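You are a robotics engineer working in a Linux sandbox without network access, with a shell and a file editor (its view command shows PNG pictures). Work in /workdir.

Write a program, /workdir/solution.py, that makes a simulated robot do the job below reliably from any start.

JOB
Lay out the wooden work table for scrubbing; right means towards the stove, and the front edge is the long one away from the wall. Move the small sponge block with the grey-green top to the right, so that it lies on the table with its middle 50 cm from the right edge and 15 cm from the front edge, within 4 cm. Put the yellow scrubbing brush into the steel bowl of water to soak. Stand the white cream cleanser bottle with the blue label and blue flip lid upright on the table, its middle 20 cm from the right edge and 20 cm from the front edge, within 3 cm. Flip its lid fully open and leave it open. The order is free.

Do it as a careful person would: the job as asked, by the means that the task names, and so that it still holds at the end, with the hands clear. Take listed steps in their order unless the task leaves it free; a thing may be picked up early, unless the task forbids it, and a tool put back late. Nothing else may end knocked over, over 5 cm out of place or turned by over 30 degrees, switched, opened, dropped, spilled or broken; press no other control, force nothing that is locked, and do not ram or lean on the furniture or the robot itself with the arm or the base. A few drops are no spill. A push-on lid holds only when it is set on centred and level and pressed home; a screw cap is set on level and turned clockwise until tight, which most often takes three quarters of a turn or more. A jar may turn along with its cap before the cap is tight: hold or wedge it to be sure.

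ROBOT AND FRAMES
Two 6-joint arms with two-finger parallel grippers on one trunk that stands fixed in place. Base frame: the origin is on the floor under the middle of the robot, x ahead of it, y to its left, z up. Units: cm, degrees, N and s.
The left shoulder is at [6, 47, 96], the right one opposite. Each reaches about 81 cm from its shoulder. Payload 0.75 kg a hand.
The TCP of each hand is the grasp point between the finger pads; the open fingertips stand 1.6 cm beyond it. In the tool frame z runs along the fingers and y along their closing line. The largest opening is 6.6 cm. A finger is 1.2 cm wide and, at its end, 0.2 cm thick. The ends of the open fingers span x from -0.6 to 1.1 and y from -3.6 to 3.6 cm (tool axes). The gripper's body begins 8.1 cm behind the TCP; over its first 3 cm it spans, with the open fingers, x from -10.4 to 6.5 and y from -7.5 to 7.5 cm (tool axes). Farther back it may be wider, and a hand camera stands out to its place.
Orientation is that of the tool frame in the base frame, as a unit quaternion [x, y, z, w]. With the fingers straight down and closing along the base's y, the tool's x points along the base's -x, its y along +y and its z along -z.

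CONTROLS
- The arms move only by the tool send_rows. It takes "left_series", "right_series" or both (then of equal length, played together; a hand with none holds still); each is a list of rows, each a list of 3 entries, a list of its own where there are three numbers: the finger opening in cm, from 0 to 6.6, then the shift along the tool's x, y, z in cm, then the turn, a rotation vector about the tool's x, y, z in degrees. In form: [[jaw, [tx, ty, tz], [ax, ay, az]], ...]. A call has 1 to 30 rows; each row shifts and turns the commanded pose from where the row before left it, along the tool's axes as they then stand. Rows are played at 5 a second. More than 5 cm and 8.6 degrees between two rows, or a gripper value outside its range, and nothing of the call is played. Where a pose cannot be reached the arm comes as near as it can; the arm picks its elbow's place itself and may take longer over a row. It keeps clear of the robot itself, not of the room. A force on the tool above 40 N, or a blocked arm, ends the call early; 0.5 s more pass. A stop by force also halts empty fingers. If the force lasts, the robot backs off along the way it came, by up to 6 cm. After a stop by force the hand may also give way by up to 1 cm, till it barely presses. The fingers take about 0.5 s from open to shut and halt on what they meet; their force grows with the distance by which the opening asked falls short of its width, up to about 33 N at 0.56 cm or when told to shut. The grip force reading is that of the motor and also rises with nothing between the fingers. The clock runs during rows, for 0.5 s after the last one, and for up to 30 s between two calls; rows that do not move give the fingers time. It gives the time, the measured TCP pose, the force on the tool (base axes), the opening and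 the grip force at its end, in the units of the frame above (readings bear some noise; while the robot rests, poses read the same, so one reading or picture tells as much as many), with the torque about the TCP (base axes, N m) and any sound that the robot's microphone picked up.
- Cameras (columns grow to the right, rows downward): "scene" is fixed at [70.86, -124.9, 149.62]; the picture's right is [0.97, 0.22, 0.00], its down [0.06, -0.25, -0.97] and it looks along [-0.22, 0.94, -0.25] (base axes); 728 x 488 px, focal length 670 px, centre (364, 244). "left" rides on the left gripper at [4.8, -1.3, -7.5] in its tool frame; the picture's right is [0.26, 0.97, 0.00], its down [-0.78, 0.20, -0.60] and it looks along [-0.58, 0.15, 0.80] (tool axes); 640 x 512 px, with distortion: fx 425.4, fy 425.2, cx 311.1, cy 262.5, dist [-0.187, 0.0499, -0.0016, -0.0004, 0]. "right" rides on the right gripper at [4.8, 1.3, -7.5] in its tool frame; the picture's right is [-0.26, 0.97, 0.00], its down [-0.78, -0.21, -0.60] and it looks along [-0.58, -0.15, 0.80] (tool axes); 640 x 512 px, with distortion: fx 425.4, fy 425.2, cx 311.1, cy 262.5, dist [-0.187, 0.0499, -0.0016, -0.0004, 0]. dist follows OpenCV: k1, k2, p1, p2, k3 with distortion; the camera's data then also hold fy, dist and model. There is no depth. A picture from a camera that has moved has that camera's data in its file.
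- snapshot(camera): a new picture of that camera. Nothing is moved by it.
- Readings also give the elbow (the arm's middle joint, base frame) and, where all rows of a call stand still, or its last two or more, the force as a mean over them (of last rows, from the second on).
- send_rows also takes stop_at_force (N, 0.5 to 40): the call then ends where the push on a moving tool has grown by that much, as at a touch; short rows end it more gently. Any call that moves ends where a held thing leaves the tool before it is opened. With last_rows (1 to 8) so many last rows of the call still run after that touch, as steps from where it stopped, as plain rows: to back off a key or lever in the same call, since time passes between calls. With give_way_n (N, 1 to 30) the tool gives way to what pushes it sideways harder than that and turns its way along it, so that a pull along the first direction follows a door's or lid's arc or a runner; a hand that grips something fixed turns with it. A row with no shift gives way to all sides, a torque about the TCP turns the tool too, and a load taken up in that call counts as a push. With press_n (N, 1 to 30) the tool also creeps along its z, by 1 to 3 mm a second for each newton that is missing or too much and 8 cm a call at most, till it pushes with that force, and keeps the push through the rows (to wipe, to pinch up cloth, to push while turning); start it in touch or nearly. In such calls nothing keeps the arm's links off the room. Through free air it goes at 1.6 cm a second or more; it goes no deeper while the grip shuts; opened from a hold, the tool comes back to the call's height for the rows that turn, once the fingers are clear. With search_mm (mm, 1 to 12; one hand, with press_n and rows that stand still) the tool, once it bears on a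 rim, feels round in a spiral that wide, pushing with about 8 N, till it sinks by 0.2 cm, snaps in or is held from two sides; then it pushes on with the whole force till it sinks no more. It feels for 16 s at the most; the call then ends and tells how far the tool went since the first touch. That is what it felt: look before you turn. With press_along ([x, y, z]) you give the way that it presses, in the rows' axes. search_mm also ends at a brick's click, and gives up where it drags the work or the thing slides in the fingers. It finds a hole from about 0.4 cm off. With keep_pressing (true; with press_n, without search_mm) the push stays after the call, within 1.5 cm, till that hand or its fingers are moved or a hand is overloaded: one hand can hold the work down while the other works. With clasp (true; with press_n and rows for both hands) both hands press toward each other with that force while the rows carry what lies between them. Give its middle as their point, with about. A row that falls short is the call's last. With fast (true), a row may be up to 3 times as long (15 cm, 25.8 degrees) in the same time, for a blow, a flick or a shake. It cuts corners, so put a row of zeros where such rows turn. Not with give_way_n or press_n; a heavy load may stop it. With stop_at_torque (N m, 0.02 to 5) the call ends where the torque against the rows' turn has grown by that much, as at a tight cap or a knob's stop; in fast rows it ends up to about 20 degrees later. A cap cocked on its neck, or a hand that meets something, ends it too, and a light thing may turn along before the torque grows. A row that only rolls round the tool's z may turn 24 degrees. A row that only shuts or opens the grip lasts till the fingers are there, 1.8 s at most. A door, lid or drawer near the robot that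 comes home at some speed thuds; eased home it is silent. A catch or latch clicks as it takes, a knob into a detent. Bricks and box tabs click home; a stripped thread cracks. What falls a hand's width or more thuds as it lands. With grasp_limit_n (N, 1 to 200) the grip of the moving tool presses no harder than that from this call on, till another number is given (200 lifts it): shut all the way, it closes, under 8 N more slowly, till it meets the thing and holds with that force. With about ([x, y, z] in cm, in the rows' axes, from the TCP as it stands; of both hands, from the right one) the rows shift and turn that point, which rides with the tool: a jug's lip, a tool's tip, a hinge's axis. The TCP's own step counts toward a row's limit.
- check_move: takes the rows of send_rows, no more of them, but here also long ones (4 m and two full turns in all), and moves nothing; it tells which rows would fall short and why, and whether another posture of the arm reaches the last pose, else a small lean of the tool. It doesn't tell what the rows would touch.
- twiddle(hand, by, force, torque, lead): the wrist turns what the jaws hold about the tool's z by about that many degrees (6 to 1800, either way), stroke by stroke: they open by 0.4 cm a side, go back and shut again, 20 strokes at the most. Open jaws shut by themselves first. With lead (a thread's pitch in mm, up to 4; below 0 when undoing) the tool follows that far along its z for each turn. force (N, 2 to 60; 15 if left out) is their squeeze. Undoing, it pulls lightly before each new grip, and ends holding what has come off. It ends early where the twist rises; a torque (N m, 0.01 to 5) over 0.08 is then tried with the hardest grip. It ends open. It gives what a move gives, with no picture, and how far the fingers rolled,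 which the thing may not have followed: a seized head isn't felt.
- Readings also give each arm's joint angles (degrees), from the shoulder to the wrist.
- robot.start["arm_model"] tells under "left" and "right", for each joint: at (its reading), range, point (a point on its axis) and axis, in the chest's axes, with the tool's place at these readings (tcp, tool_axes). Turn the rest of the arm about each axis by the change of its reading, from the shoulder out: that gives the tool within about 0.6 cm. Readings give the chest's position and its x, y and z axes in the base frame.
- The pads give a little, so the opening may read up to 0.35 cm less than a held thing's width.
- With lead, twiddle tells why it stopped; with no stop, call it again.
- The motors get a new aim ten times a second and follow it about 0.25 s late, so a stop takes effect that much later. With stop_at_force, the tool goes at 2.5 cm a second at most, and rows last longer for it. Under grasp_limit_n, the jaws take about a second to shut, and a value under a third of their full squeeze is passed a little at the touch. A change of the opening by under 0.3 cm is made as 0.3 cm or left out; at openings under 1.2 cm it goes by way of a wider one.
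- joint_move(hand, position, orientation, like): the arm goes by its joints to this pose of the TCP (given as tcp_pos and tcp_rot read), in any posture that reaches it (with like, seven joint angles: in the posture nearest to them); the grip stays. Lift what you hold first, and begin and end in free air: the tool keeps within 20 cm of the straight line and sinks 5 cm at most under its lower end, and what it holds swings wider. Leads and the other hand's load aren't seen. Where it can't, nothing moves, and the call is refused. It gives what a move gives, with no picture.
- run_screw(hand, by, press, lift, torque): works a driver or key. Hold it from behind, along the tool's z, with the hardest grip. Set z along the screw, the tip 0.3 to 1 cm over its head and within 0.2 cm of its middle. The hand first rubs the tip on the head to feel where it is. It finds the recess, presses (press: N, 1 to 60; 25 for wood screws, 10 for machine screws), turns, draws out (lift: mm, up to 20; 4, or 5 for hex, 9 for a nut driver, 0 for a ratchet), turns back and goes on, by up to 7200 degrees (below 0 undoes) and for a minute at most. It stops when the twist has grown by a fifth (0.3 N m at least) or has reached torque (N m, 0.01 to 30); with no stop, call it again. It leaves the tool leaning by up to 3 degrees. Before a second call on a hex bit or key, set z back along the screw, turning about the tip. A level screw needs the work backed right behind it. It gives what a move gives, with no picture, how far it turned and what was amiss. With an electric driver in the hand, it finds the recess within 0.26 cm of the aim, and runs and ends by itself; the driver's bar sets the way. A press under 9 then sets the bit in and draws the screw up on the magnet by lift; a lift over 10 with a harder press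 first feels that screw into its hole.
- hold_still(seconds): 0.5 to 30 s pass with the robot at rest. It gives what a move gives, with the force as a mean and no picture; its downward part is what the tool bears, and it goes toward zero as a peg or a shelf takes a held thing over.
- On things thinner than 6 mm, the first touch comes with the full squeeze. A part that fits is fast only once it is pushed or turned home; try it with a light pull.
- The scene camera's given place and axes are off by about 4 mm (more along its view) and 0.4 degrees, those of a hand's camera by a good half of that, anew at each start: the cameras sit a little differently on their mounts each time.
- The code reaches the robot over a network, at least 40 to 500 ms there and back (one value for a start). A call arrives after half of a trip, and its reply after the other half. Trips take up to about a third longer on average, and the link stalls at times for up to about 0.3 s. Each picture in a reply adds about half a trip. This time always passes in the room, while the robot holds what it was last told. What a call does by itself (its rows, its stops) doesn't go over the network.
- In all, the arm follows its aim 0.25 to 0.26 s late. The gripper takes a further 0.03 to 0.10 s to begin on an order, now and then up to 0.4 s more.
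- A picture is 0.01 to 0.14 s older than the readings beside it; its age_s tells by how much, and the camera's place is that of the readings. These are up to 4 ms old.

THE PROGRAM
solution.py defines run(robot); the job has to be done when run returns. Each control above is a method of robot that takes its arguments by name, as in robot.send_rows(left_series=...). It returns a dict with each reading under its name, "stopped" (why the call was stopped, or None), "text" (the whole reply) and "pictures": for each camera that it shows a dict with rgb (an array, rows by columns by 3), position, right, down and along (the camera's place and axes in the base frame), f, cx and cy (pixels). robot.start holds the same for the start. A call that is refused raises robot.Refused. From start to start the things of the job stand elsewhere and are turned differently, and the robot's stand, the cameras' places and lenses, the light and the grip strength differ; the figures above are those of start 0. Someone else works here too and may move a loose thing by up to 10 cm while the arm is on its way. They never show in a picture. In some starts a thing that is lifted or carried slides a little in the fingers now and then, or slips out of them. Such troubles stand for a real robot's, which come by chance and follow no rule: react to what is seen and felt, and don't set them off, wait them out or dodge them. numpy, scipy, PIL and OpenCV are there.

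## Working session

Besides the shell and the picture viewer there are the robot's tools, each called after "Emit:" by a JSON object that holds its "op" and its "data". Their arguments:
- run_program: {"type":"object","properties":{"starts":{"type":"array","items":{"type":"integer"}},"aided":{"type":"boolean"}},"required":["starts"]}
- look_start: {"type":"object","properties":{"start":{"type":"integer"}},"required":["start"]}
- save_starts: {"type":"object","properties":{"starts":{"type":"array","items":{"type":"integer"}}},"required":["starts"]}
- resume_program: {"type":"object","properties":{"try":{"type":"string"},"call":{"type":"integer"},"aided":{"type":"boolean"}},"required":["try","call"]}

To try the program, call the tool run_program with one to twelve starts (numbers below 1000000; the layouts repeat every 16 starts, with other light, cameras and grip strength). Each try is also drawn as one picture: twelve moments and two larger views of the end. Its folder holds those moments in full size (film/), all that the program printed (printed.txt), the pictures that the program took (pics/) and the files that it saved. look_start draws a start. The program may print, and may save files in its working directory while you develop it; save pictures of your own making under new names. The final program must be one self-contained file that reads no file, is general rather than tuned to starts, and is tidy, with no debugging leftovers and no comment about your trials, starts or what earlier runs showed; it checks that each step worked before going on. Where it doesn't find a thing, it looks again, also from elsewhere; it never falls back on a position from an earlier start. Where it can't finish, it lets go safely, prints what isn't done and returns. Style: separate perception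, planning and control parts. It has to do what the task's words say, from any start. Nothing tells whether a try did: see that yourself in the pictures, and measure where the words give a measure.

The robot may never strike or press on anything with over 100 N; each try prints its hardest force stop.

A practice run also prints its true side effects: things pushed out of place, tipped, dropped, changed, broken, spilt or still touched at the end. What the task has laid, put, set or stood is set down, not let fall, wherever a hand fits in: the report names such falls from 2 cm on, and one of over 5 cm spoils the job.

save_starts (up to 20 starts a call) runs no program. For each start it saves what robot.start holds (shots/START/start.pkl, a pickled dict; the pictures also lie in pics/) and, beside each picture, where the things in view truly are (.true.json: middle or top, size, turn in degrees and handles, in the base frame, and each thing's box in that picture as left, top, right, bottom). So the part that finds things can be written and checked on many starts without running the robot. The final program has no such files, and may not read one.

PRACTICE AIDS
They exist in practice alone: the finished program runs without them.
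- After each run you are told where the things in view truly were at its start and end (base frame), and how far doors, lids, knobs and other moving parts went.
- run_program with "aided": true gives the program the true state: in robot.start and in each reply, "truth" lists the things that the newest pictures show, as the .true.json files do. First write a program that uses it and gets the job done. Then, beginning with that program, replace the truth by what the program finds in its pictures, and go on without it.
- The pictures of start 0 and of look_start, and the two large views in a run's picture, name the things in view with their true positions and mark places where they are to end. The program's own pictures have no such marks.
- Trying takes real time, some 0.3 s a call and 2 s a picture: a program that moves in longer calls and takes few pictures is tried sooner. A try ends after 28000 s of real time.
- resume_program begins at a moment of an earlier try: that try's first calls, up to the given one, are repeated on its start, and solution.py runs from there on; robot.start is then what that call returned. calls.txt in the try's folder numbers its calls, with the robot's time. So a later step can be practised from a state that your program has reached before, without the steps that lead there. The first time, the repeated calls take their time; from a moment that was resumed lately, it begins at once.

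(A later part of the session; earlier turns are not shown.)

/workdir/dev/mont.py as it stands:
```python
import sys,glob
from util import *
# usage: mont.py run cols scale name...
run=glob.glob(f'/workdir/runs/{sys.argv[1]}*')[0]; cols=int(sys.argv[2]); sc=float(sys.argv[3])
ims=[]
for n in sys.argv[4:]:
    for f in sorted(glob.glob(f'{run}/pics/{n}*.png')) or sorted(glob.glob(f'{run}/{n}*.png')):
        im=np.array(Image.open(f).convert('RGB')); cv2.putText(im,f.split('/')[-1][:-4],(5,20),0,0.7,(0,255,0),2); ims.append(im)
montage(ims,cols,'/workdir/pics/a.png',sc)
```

Emit:
{"op": "run_program", "data": {"starts": [0], "aided": true}}

```text
start 0: the program ran to its end; ended at 195 s after 107 calls; force stops 1, the hardest at 40 N; side effects: scrub sponge is still touched; scrubbing brush was let fall 5 cm into its place; picture: runs/011_start0/film.png
truly, at the start (base frame, cm): white scrub sponge middle [41.0, 48.5, 91.4]; work table top [61.0, 23.5, 90.0], turned -90.0 degrees; scrubbing brush middle [33.3, -7.9, 94.2], turned -24.0 degrees; steel mixing bowl middle [68.0, 26.4, 95.0], turned 91.0 degrees; cream cleanser middle [53.6, -1.7, 100.3], turned -90.0 degrees; cream cleanser flip lid middle [53.6, -1.7, 111.0], turned to -0.0 degrees (shut 0.0, open 150.0)
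truly, at the end (base frame, cm): white scrub sponge middle [41.4, 48.8, 93.0]; work table top [61.0, 23.5, 90.0], turned -90.0 degrees; scrubbing brush middle [68.6, 26.6, 95.2], turned -18.0 degrees; steel mixing bowl middle [68.0, 26.4, 95.0], turned 91.0 degrees; cream cleanser middle [44.1, -17.3, 100.3], turned -48.0 degrees; cream cleanser flip lid middle [47.0, -14.6, 111.4], turned to 150.0 degrees (shut 0.0, open 150.0); spoon rest middle [65.3, 70.0, 91.1], turned 0.0 degrees
truly, parts that move: cream cleanser flip lid turns from 0 (shut) to 150 (open) degrees: -0 at the start, -0 to 150 on the way, 150 at the end; cooktop spray trigger turns from 0 (shut) to 24 (open) degrees: -0 at the start, -0 to -0 on the way, -0 at the end; right table drawer slides from 0 (shut) to 360 (open) mm: 0 at the start, 0 to 0 on the way, 0 at the end; kitchen cleaner spray bottle trigger turns from 0 (shut) to 20 (open) degrees: -0 at the start, -0 to -0 on the way, -0 at the end
stop 53 stopped in row 30 (left hand): the force on the tool passed 
trouble 107 the fingers missed it
```

```bash
cd /workdir; cat runs/011_start0/log.txt | cut -c1-170
```

```text
[0] route right to [ 38. -22. 130.] n47 gap 4.5 zmax 130 (0.0s)
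[2] detect brush 0.97 [33.5 -7.8 89.8] h-23 t0  skew [1.1 0.6 1. ] true [33.3, -7.9, 94.2] -24.0 tilt 0
[2] detect bottle 0.92 [52.9 -2.4 90.7] h1 t0  skew [0.6 1.2 1. ] true [53.6, -1.7, 100.3] -90.0 tilt 0 lid -0.0
[2] route left to [ 44.  30. 130.] n46 gap 4.5 zmax 130 (0.0s)
[4] detect bowl 0.99 [67.7 26.3 89.6] h4 t0  skew [ 0.1 -2.3 -2.8] true [68.0, 26.4, 95.0] 91.0 tilt 0
[4] detect sponge 0.97 [39.5 48.7 89.9] h85 t0  skew [ 0.9 -0.1 -2.7] true [41.0, 48.5, 91.4]  tilt 
[4] route right to [ 38. -26. 119.] n24 gap 4.5 zmax 130 (0.0s)
[6] find_corner [ 24.3 -38.1  90. ] h0 t0 (0.0s)
[6] route right to [ 30.3 -32.1 105. ] n35 gap 4.5 zmax 119 (0.0s)
[8] find_corner [ 24.3 -38.1  90. ] h0 t0 (0.0s)
[8] plan_transfer left 0.44 at [30.2 -6.4 96.7] head -23 pitch 50 x [-0.7  0.3 -0.6] -> at [ 64.4  27.7 101.3] head -24 pitch 50 x [-0.7  0.3 -0.6] (0.4s)
[8] route right to [ 30. -47. 116.] n37 gap 4.5 zmax 116 (0.0s)
[9] route left to [ 20.9  -2.5 102.5] n47 gap 4.5 zmax 130 (0.0s)
[11] fit brush 0.97 [34.2 -7.6 90.5] h-25 t0  skew [ 1.   0.4 -4.5] true [33.3, -7.9, 94.2] -24.0 tilt 0
[13]     left move [ 28.5  -4.8 100.7] err [ 0.1  0.  -0.1] q [26. 73. 38. 62.] w 6.6
[14] fit brush 0.98 [33.8 -7.4 90.4] h-24 t0  skew [ 0.1 -0.2 -4.6] true [33.3, -7.9, 94.2] -24.0 tilt 0
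[15]     left move [ 27.7  -4.8 100.6] err [-0.1 -0.1 -0.2] q [27. 71. 38. 65.] w 6.6
[17]     left move [30.6 -6.  97.1] err [ 0.1 -0.1 -0.2] q [32. 69. 37. 60.] w 6.6
[18]     left close [30.6 -6.1 97.3]  q [32. 69. 37. 60.] w 2.33
[19]     left move [ 30.7  -6.  100.2] err [ 0.1  0.1 -0.7] q [31. 64. 36. 65.] w 2.33
[20] fit brush 0.86 [33.1 -7.1 92.8] h-21 t6  skew [ 0.1 -0.2 -4.6] true [33.3, -7.9, 97.1] -23.0 tilt 1
[20] route left to [ 64.6  27.3 110.1] n87 gap 4.1 zmax 116 (0.2s)
[23] fit brush 0.82 [ 67.3  26.2 102. ] h-30 t3  skew [ 0.1 -0.2 -4.6] true [67.9, 26.0, 107.8] -30.0 tilt 9
[26]     left move [ 65.5  27.3 104.9] err [-0.  -0.3 -0.5] q [29. 58. -1. 53.] w 2.33
[27]     left move [ 65.5  27.4 103. ] err [ 0.  -0.2  0.1] q [29. 63. -2. 48.] w 2.33
[28]     left open [ 65.5  27.4 103.2]  q [29. 63. -2. 48.] w 6.6
[29]     left move [ 61.1  29.3 108.8] err [-0.2  0.   0.3] q [18. 70. -3. 52.] w 6.6
[29] route left to [ 30.  47. 116.] n30 gap 4.5 zmax 116 (0.0s)
[30] route right to [ 52.  -15.2 105.5] n36 gap 4.5 zmax 116 (0.0s)
[32] fit bottle 0.88 [52.9 -0.8 90. ] h-0 t0  skew [ 3.8  0.1 -1.8] true [53.6, -1.7, 100.3] -90.0 tilt 0 lid -0.0
[33]     right move [ 52.3  -7.1 103.5] err [-0.   0.1 -0.2] q [32. 77. 84. 59.] w 6.6
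[34] fit bottle 0.92 [52.9 -0.8 89.5] h1 t0  skew [ 3.4  0.3 -1.9] true [53.6, -1.7, 100.3] -90.0 tilt 0 lid -0.0
[35]     right move [ 52.6  -7.2 103.1] err [ 0.2 -0.  -0.1] q [34. 75. 85. 61.] w 6.6
[37]     right move [ 53.   -0.8 101.8] err [ 0.1  0.  -0.2] q [41. 64. 83. 55.] w 6.6
[38]     right close [ 53.   -0.8 102. ]  q [41. 64. 84. 55.] w 4.43
[39]     right rest [ 53.   -0.8 102. ]  q [41. 64. 84. 55.] w 4.46
[40] fit bottle 0.26 [52.6 -0.6 88.4] h5 t2  skew [ 3.4  0.3 -1.9] true [53.7, -1.7, 100.3] -90.0 tilt 0 lid -0.0
[40] pivot_before_sweep 0 (0.6s)
[41]     right rest [ 53.   -0.8 102. ]  q [41. 63. 83. 55.] w 4.46
[45]     right rest [ 43.8  -2.9 102. ]  q [41. 62. 74. 83.] w 4.46
[46] fit bottle 0.35 [44.  -2.8 89.3] h35 t3  skew [ 3.4  0.3 -1.9] true [44.6, -3.6, 100.4] -61.0 tilt 4 lid -0.0
[46] route left to [ 43.7   5.3 110. ] n31 gap 4.5 zmax 116 (0.0s)
[48] read_cap bottle 0.97 [43.7 -4.5 89.6] h30 t3 0 skew [ 0.4 -2.3 -0.1] true [44.6, -3.6, 100.4] -61.0 tilt 4 lid -0.0
[49]     left move [ 43.4  -0.2 108.9] err [ 0.2 -0.1 -0.2] q [ 21.  87. -91.  44.] w 6.6
[50] read_cap bottle 0.97 [43.7 -4.6 89.7] h30 t2 0 skew [ 0.7 -2.9 -0.2] true [44.6, -3.6, 100.4] -61.0 tilt 4 lid -0.0
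[52]     left move [ 43.1  -4.1 108.1] err [ 0.  -0.1 -0.2] q [ 25.  80. -90.  41.] w 6.6
[53] STOP stopped in row 30 (left hand): the force on the tool passed its limit at 40 N (the readings are from after the stop); the commanded pose is now the me
[56]     left move [ 50.1  -3.1 115.7] err [ 0.1  0.1 -0.5] q [ 35.  49. -69.  51.] w 6.6
[57]     left move [ 45.6   5.8 119.2] err [-0.5  0.5  1.1] q [ 14.  77. -78.  54.] w 6.6
[59]     left move [ 42.    4.9 110.7] err [-0.1  0.1  0.6] q [ 12.  96. -91.  49.] w 6.6
[60] read_cap bottle 0.93 [44.7 -5.3 89.6] h21 t3 150 skew [ 0.2 -2.6  2.2] true [45.3, -4.3, 100.3] -62.0 tilt 1 lid 150.0
[60] route left to [ 30.  47. 116.] n31 gap 4.5 zmax 116 (0.0s)
[62] fit bottle 0.08 [44.6 -3.3 89.7] h23 t2  skew [ 3.4  0.3 -1.9] true [45.4, -4.3, 100.3] -62.0 tilt 1 lid 150.0
[62] pivot_before_sweep 0 (0.6s)
[63]     right rest [ 44.7  -3.6 101.9]  q [42. 61. 74. 83.] w 4.43
[70]     right rest [ 42.2 -17.  102.1]  q [ 41.  63.  66. 113.] w 4.43
[71] fit bottle 0.06 [ 41.9 -16.1  89.6] h44 t4  skew [ 3.4  0.3 -1.9] true [42.9, -17.5, 100.3] -40.0 tilt 1 lid 150.0
[71] pivot_before_sweep 0 (0.4s)
[72]     right rest [ 42.6 -17.5 102.1]  q [ 41.  63.  66. 113.] w 4.43
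[76]     right rest [ 43.2 -15.8 102.1]  q [ 41.  64.  69. 109.] w 4.43
[77] fit bottle 0.08 [ 42.4 -12.9  90.2] h38 t13  skew [ 3.4  0.3 -1.9] true [43.8, -16.4, 100.4] -47.0 tilt 4 lid 150.0
[77] pivot_before_sweep 0 (0.7s)
[78]     right rest [ 43.6 -16.2 102.1]  q [ 41.  64.  69. 108.] w 4.43
[83]     right rest [ 44.8 -15.8 102.1]  q [ 41.  65.  71. 105.] w 4.43
[84] fit bottle 0.06 [ 43.6 -13.9  91.3] h28 t10  skew [ 3.4  0.3 -1.9] true [45.2, -16.5, 100.4] -53.0 tilt 7 lid 150.0
[85]     right open [ 44.9 -15.8 102.2]  q [ 41.  65.  72. 105.] w 6.6
[86]     right move [ 51.2 -25.5 104.2] err [ 0.1 -0.7  0.1] q [ 50.  44.  74. 118.] w 6.6
[86] plan_transfer left 0.52 at [39.5 48.7 92.1] head -109 pitch 90 x [-0.1 -1.   0. ] -> at [39.2 11.9 92.2] head 85 pitch 90 x [-0.1 -1.  -0. ] (0.1s)
[86] route right to [ 30. -47. 116.] n52 gap 4.5 zmax 116 (0.0s)
[88] route left to [ 39.1  44.8 103.1] n28 gap 4.5 zmax 117 (0.0s)
[90] fit sponge 0.99 [40.7 48.6 90.3] h85 t0  skew [-1.6 -0.3 -3.7] true [41.0, 48.5, 91.4]  tilt 
[95]     left move [40.2 48.5 95.1] err [-0.4 -0.1 -0.5] q [  1. 110.   2.  70.] w 6.6
[96] fit sponge 0.99 [40.9 48.4 90.4] h85 t0  skew [-0.6 -1.1 -3.7] true [41.0, 48.5, 91.4]  tilt 
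[101]     left move [40.7 47.9 95.8] err [-0.2 -0.5  0. ] q [  2. 108.  -1.  72.] w 6.6
[106]     left move [41.2 48.5 92.9] err [0.3 0.1 0.3] q [  4. 111.   1.  66.] w 6.6
[107] TROUBLE the fingers missed it
[107]     left close [41.2 48.5 92.8]  q [  4. 110.   1.  66.] w 1.89
[107] cpu 28.243608571
```

```bash
cd /workdir/dev; python3 mont.py 011_start0 4 0.55 o020 o023 024_left o040 o046 o048 o060 o090 o096; ls ../runs/011_start0/film
```

```text
00_0s.png
01_17s.png
02_38s.png
03_53s.png
04_66s.png
05_79s.png
06_102s.png
07_116s.png
08_132s.png
09_149s.png
10_179s.png
11_195s.png
```

View /workdir/pics/a.png

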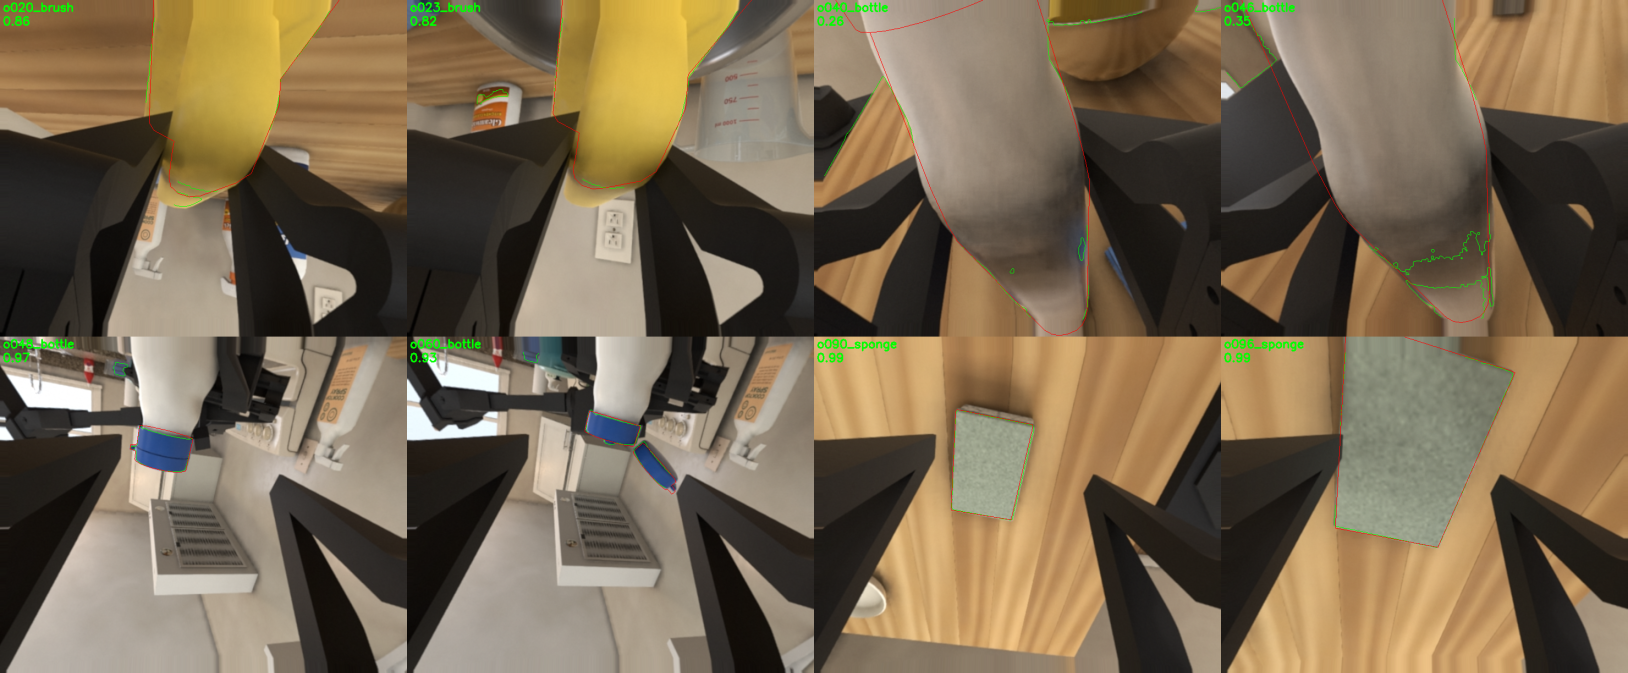

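View /workdir/runs/011_start0/film.png

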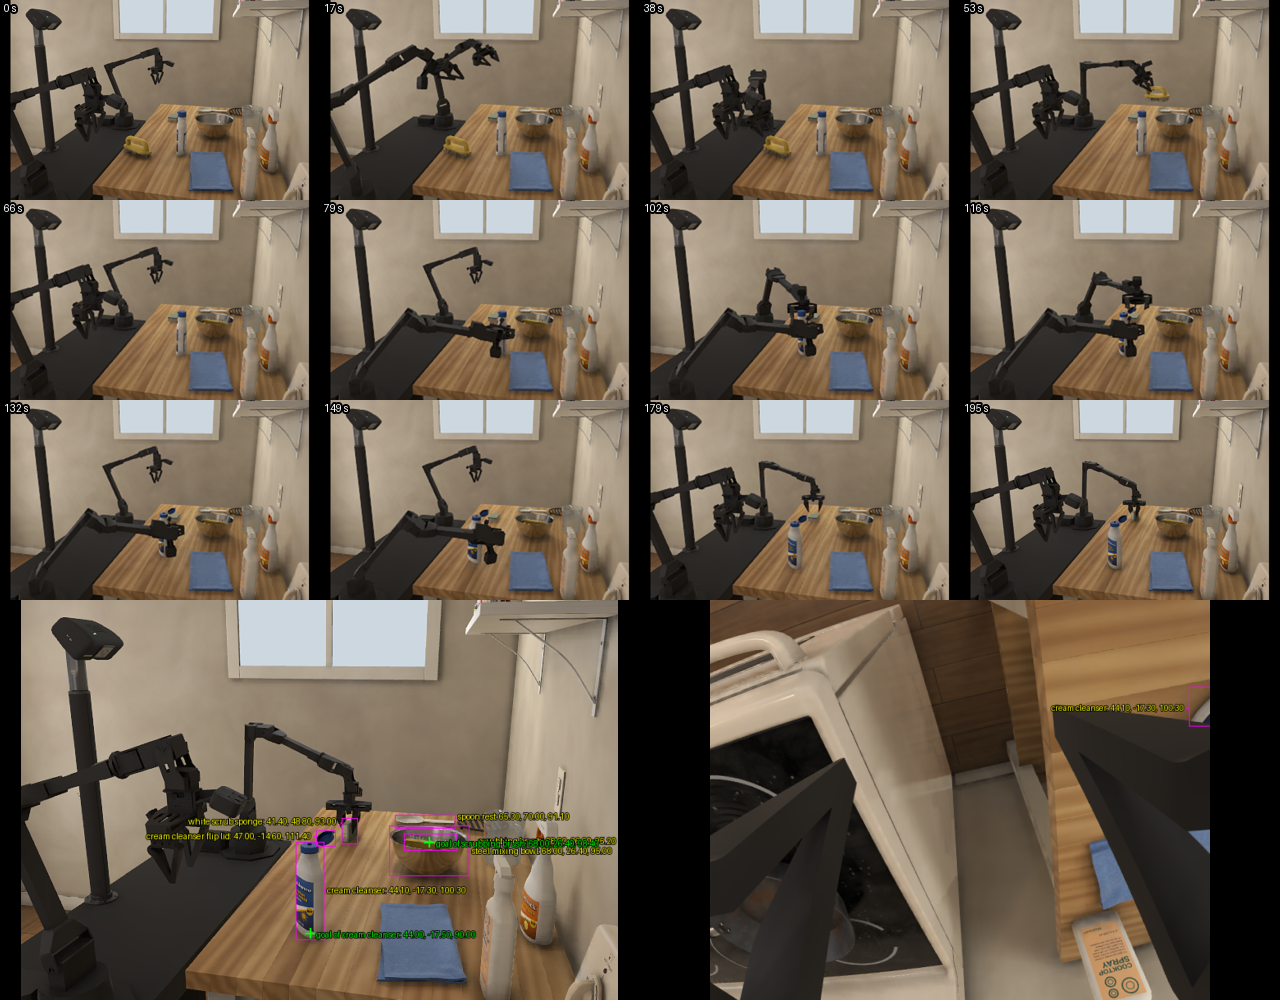

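```bash
cd /workdir/dev; cat build.sh mk.sh; wc -l src/*.py hooks.py; cat src/a_geometry.py src/b_perception.py
```

```text
#!/bin/sh
cd /workdir/dev && cat src/[a-z]_*.py > sol.py
#!/bin/sh
cd /workdir/dev && ./build.sh && cat sol.py hooks.py > ../solution.py
  186 src/a_geometry.py
  325 src/b_perception.py
  168 src/c_planning.py
  124 src/d_control.py
  286 src/e_job.py
   79 hooks.py
 1168 total
"""Lay out the work table for scrubbing: brush into the bowl, cleanser stood open, sponge moved.

The parts, in order: geometry and shapes, perception, planning, control, and the job itself.
Lengths are in cm and angles in degrees; a pose is a 4 x 4 matrix in the robot's base frame.
"""
import itertools
from dataclasses import dataclass

import cv2
import numpy as np
from scipy.optimize import least_squares
from scipy.spatial import ConvexHull, cKDTree
from scipy.spatial.transform import Rotation

# ======================================================================================
# Geometry and shapes
# ======================================================================================

TABLE_HEIGHT = 90.0
FULL_OPENING = 6.6
UP = np.array([0.0, 0.0, 1.0])


def turn(x=0.0, y=0.0, z=0.0):
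    """The rotation matrix of a rotation vector."""
    return cv2.Rodrigues(np.radians([x, y, z]))[0]


def rotation_vector(rotation):
    return Rotation.from_matrix(rotation).as_rotvec(degrees=True)


def frame(position=(0, 0, 0), rotation=np.eye(3)):
    pose = np.eye(4)
    pose[:3, :3], pose[:3, 3] = rotation, position
    return pose


def apply(pose, points):
    return np.asarray(points, float) @ pose[:3, :3].T + pose[:3, 3]


def shifted(pose, shift):
    return frame(pose[:3, 3] + shift, pose[:3, :3])


def swivel(centre, angle):
    """A turn about the upright through a point."""
    return frame(centre, turn(z=angle)) @ frame(-np.asarray(centre))


def facing(heading, pitch, roll=0.0):
    """Tool axes for fingers that point along a heading, pitched down from level and rolled."""
    return turn(z=heading) @ turn(y=90 + pitch) @ turn(z=roll)


def heading_of(vector):
    return np.degrees(np.arctan2(vector[1], vector[0]))


def tilt_of(pose):
    return np.degrees(np.arccos(np.clip(pose[2, 2], -1, 1)))


def apart(pose, other):
    """The level distance between two poses."""
    return np.linalg.norm((pose - other)[:2, 3])


def on_table(x, y, heading=0.0):
    return frame([x, y, TABLE_HEIGHT], turn(z=heading))


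def between(start, end, share):
    twist = rotation_vector(end[:3, :3] @ start[:3, :3].T)
    return frame(start[:3, 3] + share * (end - start)[:3, 3], turn(*(share * twist)) @ start[:3, :3])


def separation(start, end):
    """The distance and the angle between two poses."""
    return np.linalg.norm((end - start)[:3, 3]), np.linalg.norm(rotation_vector(end[:3, :3] @ start[:3, :3].T))


def line(start, end):
    """Poses along a straight line, about 1 cm apart, both ends included."""
    distance, angle = separation(start, end)
    return [between(start, end, share) for share in np.linspace(0, 1, int(max(distance, angle / 3)) + 2)]


def box(xs, ys, zs):
    return np.array(list(itertools.product(xs, ys, zs)), float)


def oval(z, rx, ry, power=2.0, count=32):
    """Points round a level superellipse."""
    angles = np.arange(count) * 2 * np.pi / count
    unit = np.c_[np.cos(angles), np.sin(angles)]
    return np.c_[np.sign(unit) * np.abs(unit) ** (2 / power) * [rx, ry], np.full(count, z)]


def loft(sections):
    """The convex parts between neighbouring cross-sections."""
    return [np.r_[a, b] for a, b in zip(sections, sections[1:])]


def skin(parts, spacing=1.0):
    """Points spread over the surfaces of convex parts."""
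    points = []
    for part in parts:
        for corners in part[ConvexHull(part).simplices]:
            count = int(np.ptp(corners, axis=0).max() / spacing * 1.5) + 1
            weights = [(i, j, count - i - j) for i in range(count + 1) for j in range(count + 1 - i)]
            points.append(np.array(weights) @ corners / count)
    points = np.concatenate(points)
    return points[np.unique(np.round(points / spacing), axis=0, return_index=True)[1]]


def finger_parts(opening):
    finger = np.r_[box((-0.5, 0.9), (0, 0.25), [1.6]), box((-0.9, 2.2), (0, 3.8), [-4.0, -6.5])]
    return [(finger + [0, opening / 2, 0]) * [1, sign, 1] for sign in (1, -1)]


GRIPPER_PARTS = [box((-3, 3.5), (-7.5, 7.5), (-11.1, -7.5)),  # the rail of the fingers
                 box((3, 6.5), (-3, 3), (-11, -7)),  # the hand camera
                 box((-12, -3), (-2.8, 2.8), (-15, -9)),  # the bracket opposite
                 box((-3, 3), (-3, 3), (-22, -11))]  # the wrist


@dataclass(eq=False)
class Kind:
    """What a thing looks like, in a frame of its own that sits under its middle."""
    name: str
    layers: dict  # colour -> the convex parts that show it; the first colour is searched for
    spot: tuple  # height and radius of the patch of that first colour
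    solid: np.ndarray  # surface points, to keep clear of
    headings: tuple  # headings to begin a fit from


def _brush():
    outline = [(-8.15, 1.5), (-7.4, 2.3), (3.5, 3.15), (5.0, 2.9), (7.7, 0.9), (8.15, 0.2)]

    def slab(heights):
        return np.concatenate([box([x], (-y, y), heights) for x, y in outline])

    arch = [(-6.4, 3.6, -90, 0.9, 1.2), (-6.2, 6.2, -70, 0.95, 1.3), (-4.6, 7.3, -10, 1.05, 1.4),
            (2.6, 7.3, 10, 1.05, 1.4), (4.3, 6.2, 60, 0.95, 1.3), (5.3, 3.6, 90, 0.9, 1.2)]
    handle = loft([apply(frame([x, 0, z], turn(y=lean + 90)), oval(0, thick, wide, count=12))
                   for x, z, lean, thick, wide in arch])
    return Kind("brush", {"yellow": [slab((2.4, 3.6))] + handle}, (4.5, 4.5),
                skin([slab((0, 3.6))] + handle), tuple(range(0, 360, 20)))


def _sponge():
    return Kind("sponge", {"green": [box((-4.55, 4.55), (-2.9, 2.9), (2.25, 2.7))]}, (2.6, 3.2),
                skin([box((-4.55, 4.55), (-2.9, 2.9), (0, 2.7))]), tuple(range(0, 180, 15)))


def _bowl():
    heights = np.linspace(0, 10, 14)
    radii = np.interp(heights, [0, 1.5, 4, 8, 9.6, 10], [4.7, 6.5, 8.4, 10, 10.3, 11])
    shell = np.concatenate([oval(z, r, r, count=64) for z, r in zip(heights, radii)])
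    return Kind("bowl", {"grey": [oval(10, 10.9, 10.9, count=48)]}, (10, 10), shell, (0,))


# The bottle's x runs from the lid's thumb tab to its hinge.
HINGE = np.array([2.0, 0.0, 20.7])
COLLAR = np.r_[oval(19.1, 1.9, 1.9), oval(20.5, 1.9, 1.9)]
NECK = np.r_[oval(17.0, 2.2, 3.0), oval(19.2, 2.1, 2.1)]  # a little oversize
LID = [np.r_[oval(20.5, 1.9, 1.9), oval(21.4, 1.9, 1.9)], box((-2.35, -1.5), (-0.6, 0.6), (20.6, 20.9))]


def lid_parts(angle):
    return [(part - HINGE) @ turn(y=angle).T + HINGE for part in LID]


def bottle_kind(lid_angle):
    body = [np.r_[oval(0.1, 2.0, 3.7, 2.5), oval(0.7, 2.3, 4.0, 2.5), oval(14.8, 2.3, 4.0, 2.5),
                  oval(16.0, 2.15, 3.6, 2.4), oval(19.0, 1.7, 1.7)]]
    cap = [COLLAR] + lid_parts(lid_angle)
    return Kind("bottle", {"blue": cap, "not wood": body + cap}, (20.5, 2.2), skin(body + cap),
                tuple(range(0, 360, 30)))


BRUSH, SPONGE, BOWL, BOTTLE = _brush(), _sponge(), _bowl(), bottle_kind(0)


# ======================================================================================
# Perception
# ======================================================================================

SEARCH_AREA = ((15.0, 90.0), (-55.0, 75.0))  # the x and y that the hands can work in
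MAP_STEP = 0.4


def grown(mask, pixels):
    return cv2.dilate(mask.astype(np.uint8), np.ones((2 * pixels + 1,) * 2, np.uint8)) > 0


def shrunk(mask, pixels):
    return ~grown(~mask, pixels)


def border(mask):
    """The columns and rows of a mask's rim."""
    inner = cv2.erode(mask.astype(np.uint8), cv2.getStructuringElement(cv2.MORPH_CROSS, (3, 3))) > 0
    return np.argwhere(mask & ~inner)[:, ::-1]


class View:
    """One picture, straightened to a pinhole camera and sorted into colours.

    A hand's camera is turned by some degrees from where it is read, about the TCP. `skew` holds
    the part of that turn that has been measured, and `doubt` the size of what is left of it.
    """

    def __init__(self, picture, tint=None, tool=None, opening=FULL_OPENING):
        self.read_origin = np.array(picture["position"], float)
        self.read_axes = np.array([picture["right"], picture["down"], picture["along"]], float)
        self.pivot = self.read_origin if tool is None else tool[:3, 3]
        self.doubt = 0.4 if tool is None else 3.5
        self.set_skew(np.eye(3))
        self._straighten(picture)
        self.masks = {}
        if tool is not None:
            self.hide([apply(tool, part) for part in finger_parts(opening)])
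        self._sort_colours(tint)

    def _straighten(self, picture):
        rgb = np.asarray(picture["rgb"])
        height, width = rgb.shape[:2]
        pad = 50 if "dist" in picture else 0
        self.focal, self.centre = picture["f"], np.array([picture["cx"], picture["cy"]]) + pad
        lens = np.array([[self.focal, 0, picture["cx"]], [0, picture.get("fy", self.focal), picture["cy"]], [0, 0, 1]])
        pinhole = np.array([[self.focal, 0, self.centre[0]], [0, self.focal, self.centre[1]], [0, 0, 1]])
        cols, rows = cv2.initUndistortRectifyMap(lens, np.array(picture.get("dist", np.zeros(5)), float), None,
                                                 pinhole, (width + 2 * pad, height + 2 * pad), cv2.CV_32FC1)
        self.rgb = cv2.remap(rgb, cols, rows, cv2.INTER_LINEAR, borderMode=cv2.BORDER_REPLICATE)
        self.hidden = (cols < 1) | (rows < 1) | (cols > width - 2) | (rows > height - 2)

    def _sort_colours(self, tint):
        """Colours are judged against the table's own tint, which takes out the cast of light and camera."""
        logs = np.log(cv2.GaussianBlur(self.rgb.astype(np.float32), (0, 0), 0.9) + 3)
        red, blue, light = logs[..., 0] - logs[..., 1], logs[..., 2] - logs[..., 1], logs[..., 1]
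        self.levels = self.on_level(np.dstack(np.meshgrid(*map(np.arange, red.shape[::-1]))), TABLE_HEIGHT)
        woody = (self.rgb.max(2) > 80) & (np.abs(red - 0.27) < 0.19) & (np.abs(blue + 0.45) < 0.2)
        woody &= in_search_area(self.levels) & ~self.hidden
        self.tint = np.array([0.26, -0.42, 4.85]) if tint is None else tint
        if woody.sum() > 20000:
            self.tint = np.median(np.c_[red[woody], blue[woody], light[woody]], axis=0)
        red, cool, light = red - self.tint[0], blue - self.tint[1], light - self.tint[2]
        green, lit = -(red + 0.72 * cool), logs.max(2) > np.log(45)
        warmth = np.exp(red + light) - 0.5 * np.exp(cool + light)  # the floor is wood too, but duller
        table = warmth > 0.76 * (np.percentile(warmth[woody], 80) if woody.any() else 0.5)
        colours = {"yellow": (green > 0.17) & (cool < -0.08) & lit,
                   "green": (green > 0.05) & (cool > 0.15) & (cool < 0.45) & lit,
                   "blue": (cool > 0.62) & lit,
                   "grey": (cool > 0.17) & (cool < 0.55),
                   "not wood": (cool > 0.18) | (green > 0.17),
                   "table": table & (np.abs(cool) < 0.2) & (np.abs(green) < 0.12)}
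        self.masks = {name: grown(shrunk(grown(mask, 1), 2), 1) & ~self.hidden for name, mask in colours.items()}

    def hide(self, parts):
        """Leave out what lies behind these parts."""
        self.hidden = self.hidden | grown(self.draw(parts), 11)
        self.masks = {name: mask & ~self.hidden for name, mask in self.masks.items()}

    def set_skew(self, skew):
        self.skew = skew
        self.axes = self.read_axes @ skew.T
        self.origin = self.pivot + skew @ (self.read_origin - self.pivot)

    def project(self, points):
        local = (points - self.origin) @ self.axes.T
        return self.centre + self.focal * local[..., :2] / np.maximum(local[..., 2:], 0.5)

    def rays(self, pixels):
        slopes = (np.asarray(pixels, float) - self.centre) / self.focal
        return np.concatenate([slopes, np.ones_like(slopes[..., :1])], axis=-1) @ self.axes

    def on_level(self, pixels, height):
        rays = self.rays(pixels)
        return self.origin + rays * ((height - self.origin[2]) / np.minimum(rays[..., 2:], -1e-3))

    def pixels_per_cm(self, point):
        return self.focal / max((point - self.origin) @ self.axes[2], 4.0)

    def draw(self, parts):
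        canvas = np.zeros(self.hidden.shape, np.uint8)
        for part in parts:
            corners = (8 * self.project(part)).clip(-4e4, 4e4).astype(np.int32)
            cv2.fillConvexPoly(canvas, cv2.convexHull(corners), 1, shift=3)
        return canvas > 0

    def edges(self, colour):
        """The rim of a colour, but for where it only runs into something that hides it."""
        points = border(self.masks[colour])
        return points[~grown(self.hidden, 2)[points[:, 1], points[:, 0]]].astype(float)

    def sample(self, colour, points):
        """At each point in space: 1 where the colour shows, 0 where it doesn't, and whether it is in sight."""
        cols, rows = np.moveaxis(self.project(points).astype(np.float32), -1, 0)
        shows, sight = (cv2.remap(mask.astype(np.float32), cols, rows, cv2.INTER_LINEAR)
                        for mask in (self.masks[colour], ~self.hidden))
        ahead = (points - self.origin) @ self.axes[2] > 1
        return shows * ahead, sight * ahead

    def _streaks(self):
        """For each streak of the table's grain, the normal of the plane through it and the camera."""
        wood = shrunk(self.masks["table"], 7) & in_search_area(self.levels)
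        shade = cv2.GaussianBlur(self.rgb[..., 1].astype(np.float32), (0, 0), 1.2)
        across, down = cv2.Sobel(shade, -1, 1, 0), cv2.Sobel(shade, -1, 0, 1)
        rows, cols = 6 * np.argwhere(wood[::6, ::6]).T
        a, b, c = (cv2.GaussianBlur(product * wood, (0, 0), 5)[rows, cols]
                   for product in (across * across, across * down, down * down))
        clear = np.hypot(2 * b, a - c) > 0.8 * (a + c) + 1e-6
        pixels, angles = np.c_[cols, rows][clear], 0.5 * np.arctan2(2 * b, a - c)[clear]
        normals = np.cross(self.rays(pixels), self.rays(pixels + np.c_[-np.sin(angles), np.cos(angles)]))
        return normals / np.linalg.norm(normals, axis=1, keepdims=True)

    def grain(self):
        """The level direction that the table's grain runs in."""
        normals = self._streaks()
        directions = np.array([turn(z=heading)[:, 0] for heading in np.arange(45, 135, 0.1)])
        return directions[(softened(np.degrees(normals @ directions.T) / 1.5) ** 2).sum(0).argmin()]

    def align_with_grain(self, grain, stiff_axis):
        """Measure the skew from the table's grain, whose true direction is known.

        The grain says nothing of turns about itself; there it helps that the arm errs little about
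        the axis of its shoulder and elbow.
        """
        normals = self._streaks()
        if len(normals) < 500:
            return

        def misfit(skew):
            slant = np.degrees(normals @ turn(*skew).T @ grain)
            return np.r_[softened(slant / 1.5) * np.sqrt(60 / len(slant)), skew / 3.5, skew @ stiff_axis / 0.8]

        self.set_skew(turn(*least_squares(misfit, np.zeros(3)).x))
        self.doubt = 1.2


def in_search_area(points):
    (x0, x1), (y0, y1) = SEARCH_AREA
    return (points[..., 0] > x0) & (points[..., 0] < x1) & (points[..., 1] > y0) & (points[..., 1] < y1)


def softened(errors):
    """Residuals whose squares sum to a Cauchy loss, so that outliers count for little."""
    return np.sign(errors) * np.sqrt(np.log1p(errors ** 2))


def beyond_outline(view, parts, pixels):
    """How far each pixel lies outside the outline that convex parts have together (inside: below 0)."""
    distances = []
    for part in parts:
        corners = view.project(part)
        corners = corners[cv2.convexHull(corners.astype(np.float32), returnPoints=False)[:, 0]]
        sides = np.roll(corners, -1, axis=0) - corners
        normals = sides[:, ::-1] * [1, -1] / (np.linalg.norm(sides, axis=1, keepdims=True) + 1e-9)
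        distances.append((pixels @ normals.T - (corners * normals).sum(1)).max(1))
    return np.min(distances, axis=0) + 0.5


@dataclass
class Sighting:
    pose: np.ndarray
    score: float  # 0 to 1: how well the shape, at this pose, explains the picture
    skew: np.ndarray  # the view's skew, as refined by the fit


RESTING = (8.0, 8.0, 0.5, 0.3, 0.3, 60.0)  # how far a thing may be from a guess: x, y, z, and turns about them
NEAR = (1.5, 1.5, 0.5, 0.3, 0.3, 4.0)
LOOSE = (2.0, 2.0, 2.0, 12.0, 12.0, 12.0)


def match(view, layers, pose, covers=()):
    """How well coloured parts at a pose fill their colours and meet those colours' rims."""
    scores = []
    hidden = view.hidden | view.draw([apply(pose, part) for part in covers])
    for colour, parts in layers.items():
        parts = [apply(pose, part) for part in parts]
        whole = view.draw(parts)
        visible, rim, edges = whole & ~hidden, border(whole), view.edges(colour)
        rim = rim[~grown(hidden, 2)[rim[:, 1], rim[:, 0]]]
        if len(rim) < 25 or len(edges) == 0:
            continue
        scale = view.pixels_per_cm(parts[0].mean(0))
        met = cKDTree(edges).query(rim)[0] < 1.5 + 0.2 * scale
        in_sight = min(1.0, 3 * len(rim) / cv2.arcLength(cv2.convexHull(
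            view.project(np.concatenate(parts)).astype(np.float32)), True))
        scores.append(view.masks[colour][visible].mean() * met.mean() * in_sight)
    return float(np.mean(scores)) if scores else 0.0


def fit(view, layers, guess, freedom=RESTING, reach=3.0, covers=()):
    """Shift and turn a shape, and within its doubt the view, till its outline lies on the colours' rims.

    `covers` are parts of the same thing that stand in front of the coloured ones.
    """
    skew = view.skew
    middle = np.concatenate([part for parts in layers.values() for part in parts]).mean(0)
    anchor = apply(guess, middle)
    scale = view.pixels_per_cm(anchor)
    spreads = np.r_[freedom, [view.doubt] * 3]
    edges = {colour: view.edges(colour) for colour in layers}

    def pose_at(state):
        view.set_skew(turn(*state[6:]) @ skew)
        return frame(anchor + state[:3], turn(*state[3:6]) @ guess[:3, :3]) @ frame(-middle)

    def distances(state, parts, pixels):
        pose = pose_at(state)
        return beyond_outline(view, [apply(pose, part) for part in parts], pixels)

    state = np.zeros(9)
    for gate in (reach, reach / 2, 0.8, 0.45):
        near = {colour: pixels[np.abs(distances(state, layers[colour], pixels)) < gate * scale + 2]
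                for colour, pixels in edges.items() if len(pixels)}
        if covers:
            near = {colour: pixels[distances(state, covers, pixels) > 0] for colour, pixels in near.items()}
        near = {colour: pixels[::len(pixels) // 150 + 1] for colour, pixels in near.items() if len(pixels) > 15}
        if not near:
            break

        def misfit(state):
            errors = [distances(state, layers[colour], pixels) / (gate * scale / 5 + 0.5) for colour, pixels in near.items()]
            return np.concatenate([softened(error) * np.sqrt(60 / len(error)) for error in errors] + [state / spreads])

        state = least_squares(misfit, state, x_scale=np.minimum(spreads, [1] * 3 + [5] * 6), max_nfev=15).x
    pose = pose_at(state)
    sighting = Sighting(pose, match(view, layers, pose, covers), view.skew)
    view.set_skew(skew)
    return sighting


def map_grid(xs, ys, height):
    return np.dstack(np.meshgrid(np.arange(*xs, MAP_STEP), np.arange(*ys, MAP_STEP), height, indexing="ij"))


def patches(view, colour, height, radius, count=4):
    """The places, at a height over the table, where a round patch of a colour stands out most."""
    grid = map_grid(*SEARCH_AREA, TABLE_HEIGHT + height)
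    shows, sight = view.sample(colour, grid)

    def share(size):
        disc = cv2.getStructuringElement(cv2.MORPH_ELLIPSE, (2 * int(size / MAP_STEP) + 1,) * 2).astype(np.float32)
        return cv2.filter2D(shows, -1, disc) / np.maximum(cv2.filter2D(sight, -1, disc), 0.5 * disc.sum())

    strength = cv2.GaussianBlur(share(radius) - 0.8 * share(1.6 * radius), (0, 0), 2)
    found = []
    while len(found) < count and strength.max() > 0.08:
        found.append(grid[np.unravel_index(strength.argmax(), strength.shape)])
        strength[np.linalg.norm(grid - found[-1], axis=2) < 1.5 * radius + 2] = 0
    return found


def detect(view, kind, rest=np.eye(4)):
    """The best sighting of a thing anywhere in a view, lying on the table in a given way; or None."""
    colour, parts = next(iter(kind.layers.items()))
    guesses = []
    for spot in patches(view, colour, *kind.spot):
        poses = [on_table(*spot[:2], heading) @ rest for heading in kind.headings]
        filled = [view.masks[colour][view.draw([apply(pose, part) for part in parts])].sum() for pose in poses]
        guesses += [poses[i] for i in np.argsort(filled)[::-1][:2]]
    best = max((fit(view, kind.layers, guess) for guess in guesses), key=lambda s: s.score, default=None)
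    if best is None:
        return None
    if len(kind.headings) > 1:
        turned = [frame(best.pose[:3, 3], turn(z=angle) @ best.pose[:3, :3]) for angle in (60, 120, 180)]
        best = max([best] + [fit(view, kind.layers, guess) for guess in turned], key=lambda s: s.score)
    return best if in_search_area(best.pose[:3, 3]) else None


def find_corner(view, heading):
    """The table's front right corner, with x towards the wall and y along the front edge; or None."""
    level = on_table(0, 0, heading)
    grid = apply(level, map_grid((5, 60), (-75, 0), 0.0))
    shows, sight = view.sample("table", grid)
    lengths = []
    for axis in (0, 1):
        inside, outside = ([np.roll(layer, steps, axis) for layer in (shows, sight)] for steps in (-2, 2))
        step = (inside[0] - outside[0]) * (inside[1] * outside[1] > 0.99)
        step = cv2.GaussianBlur(step, (0, 0), 1.2)
        lengths.append(MAP_STEP * np.flip(np.cumsum(np.flip(step, 1 - axis), 1 - axis), 1 - axis))
    best = np.unravel_index((lengths[0] + lengths[1]).argmax(), shows.shape)
    return on_table(*grid[best][:2], heading) if min(lengths[0][best], lengths[1][best]) > 3 else None


def read_cap(view, guess):
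    """From a close side view: the bottle's sighting, with the hinge on its true side, and the lid's angle."""
    def overlap(sighting, angle):
        view.set_skew(sighting.skew)
        cap, neck, around = (view.draw([apply(sighting.pose, part) for part in parts]) for parts in
                             ([COLLAR] + lid_parts(angle), [NECK], [box((-7, 7), (-2, 2), (19, 26))]))
        view.set_skew(skew)
        counted, blue = around & ~neck & ~view.hidden, view.masks["blue"]
        return (cap & blue & counted).sum() / max(((cap | blue) & counted).sum(), 1)

    def fitted(pose, angle):
        sighting = fit(view, {"blue": [COLLAR] + lid_parts(angle)}, pose, (2, 2, 1, 1.5, 1.5, 3), covers=[NECK])
        sighting.score = overlap(sighting, angle)
        return sighting, angle

    skew = view.skew
    best, angle = max((fitted(guess @ frame(rotation=turn(z=half)), angle) for half in (0, 180)
                       for angle in (0, 30, 60, 90, 120, 150)), key=lambda result: result[0].score)
    return fitted(best.pose, max(range(0, 161, 5), key=lambda angle: overlap(best, angle)))
```

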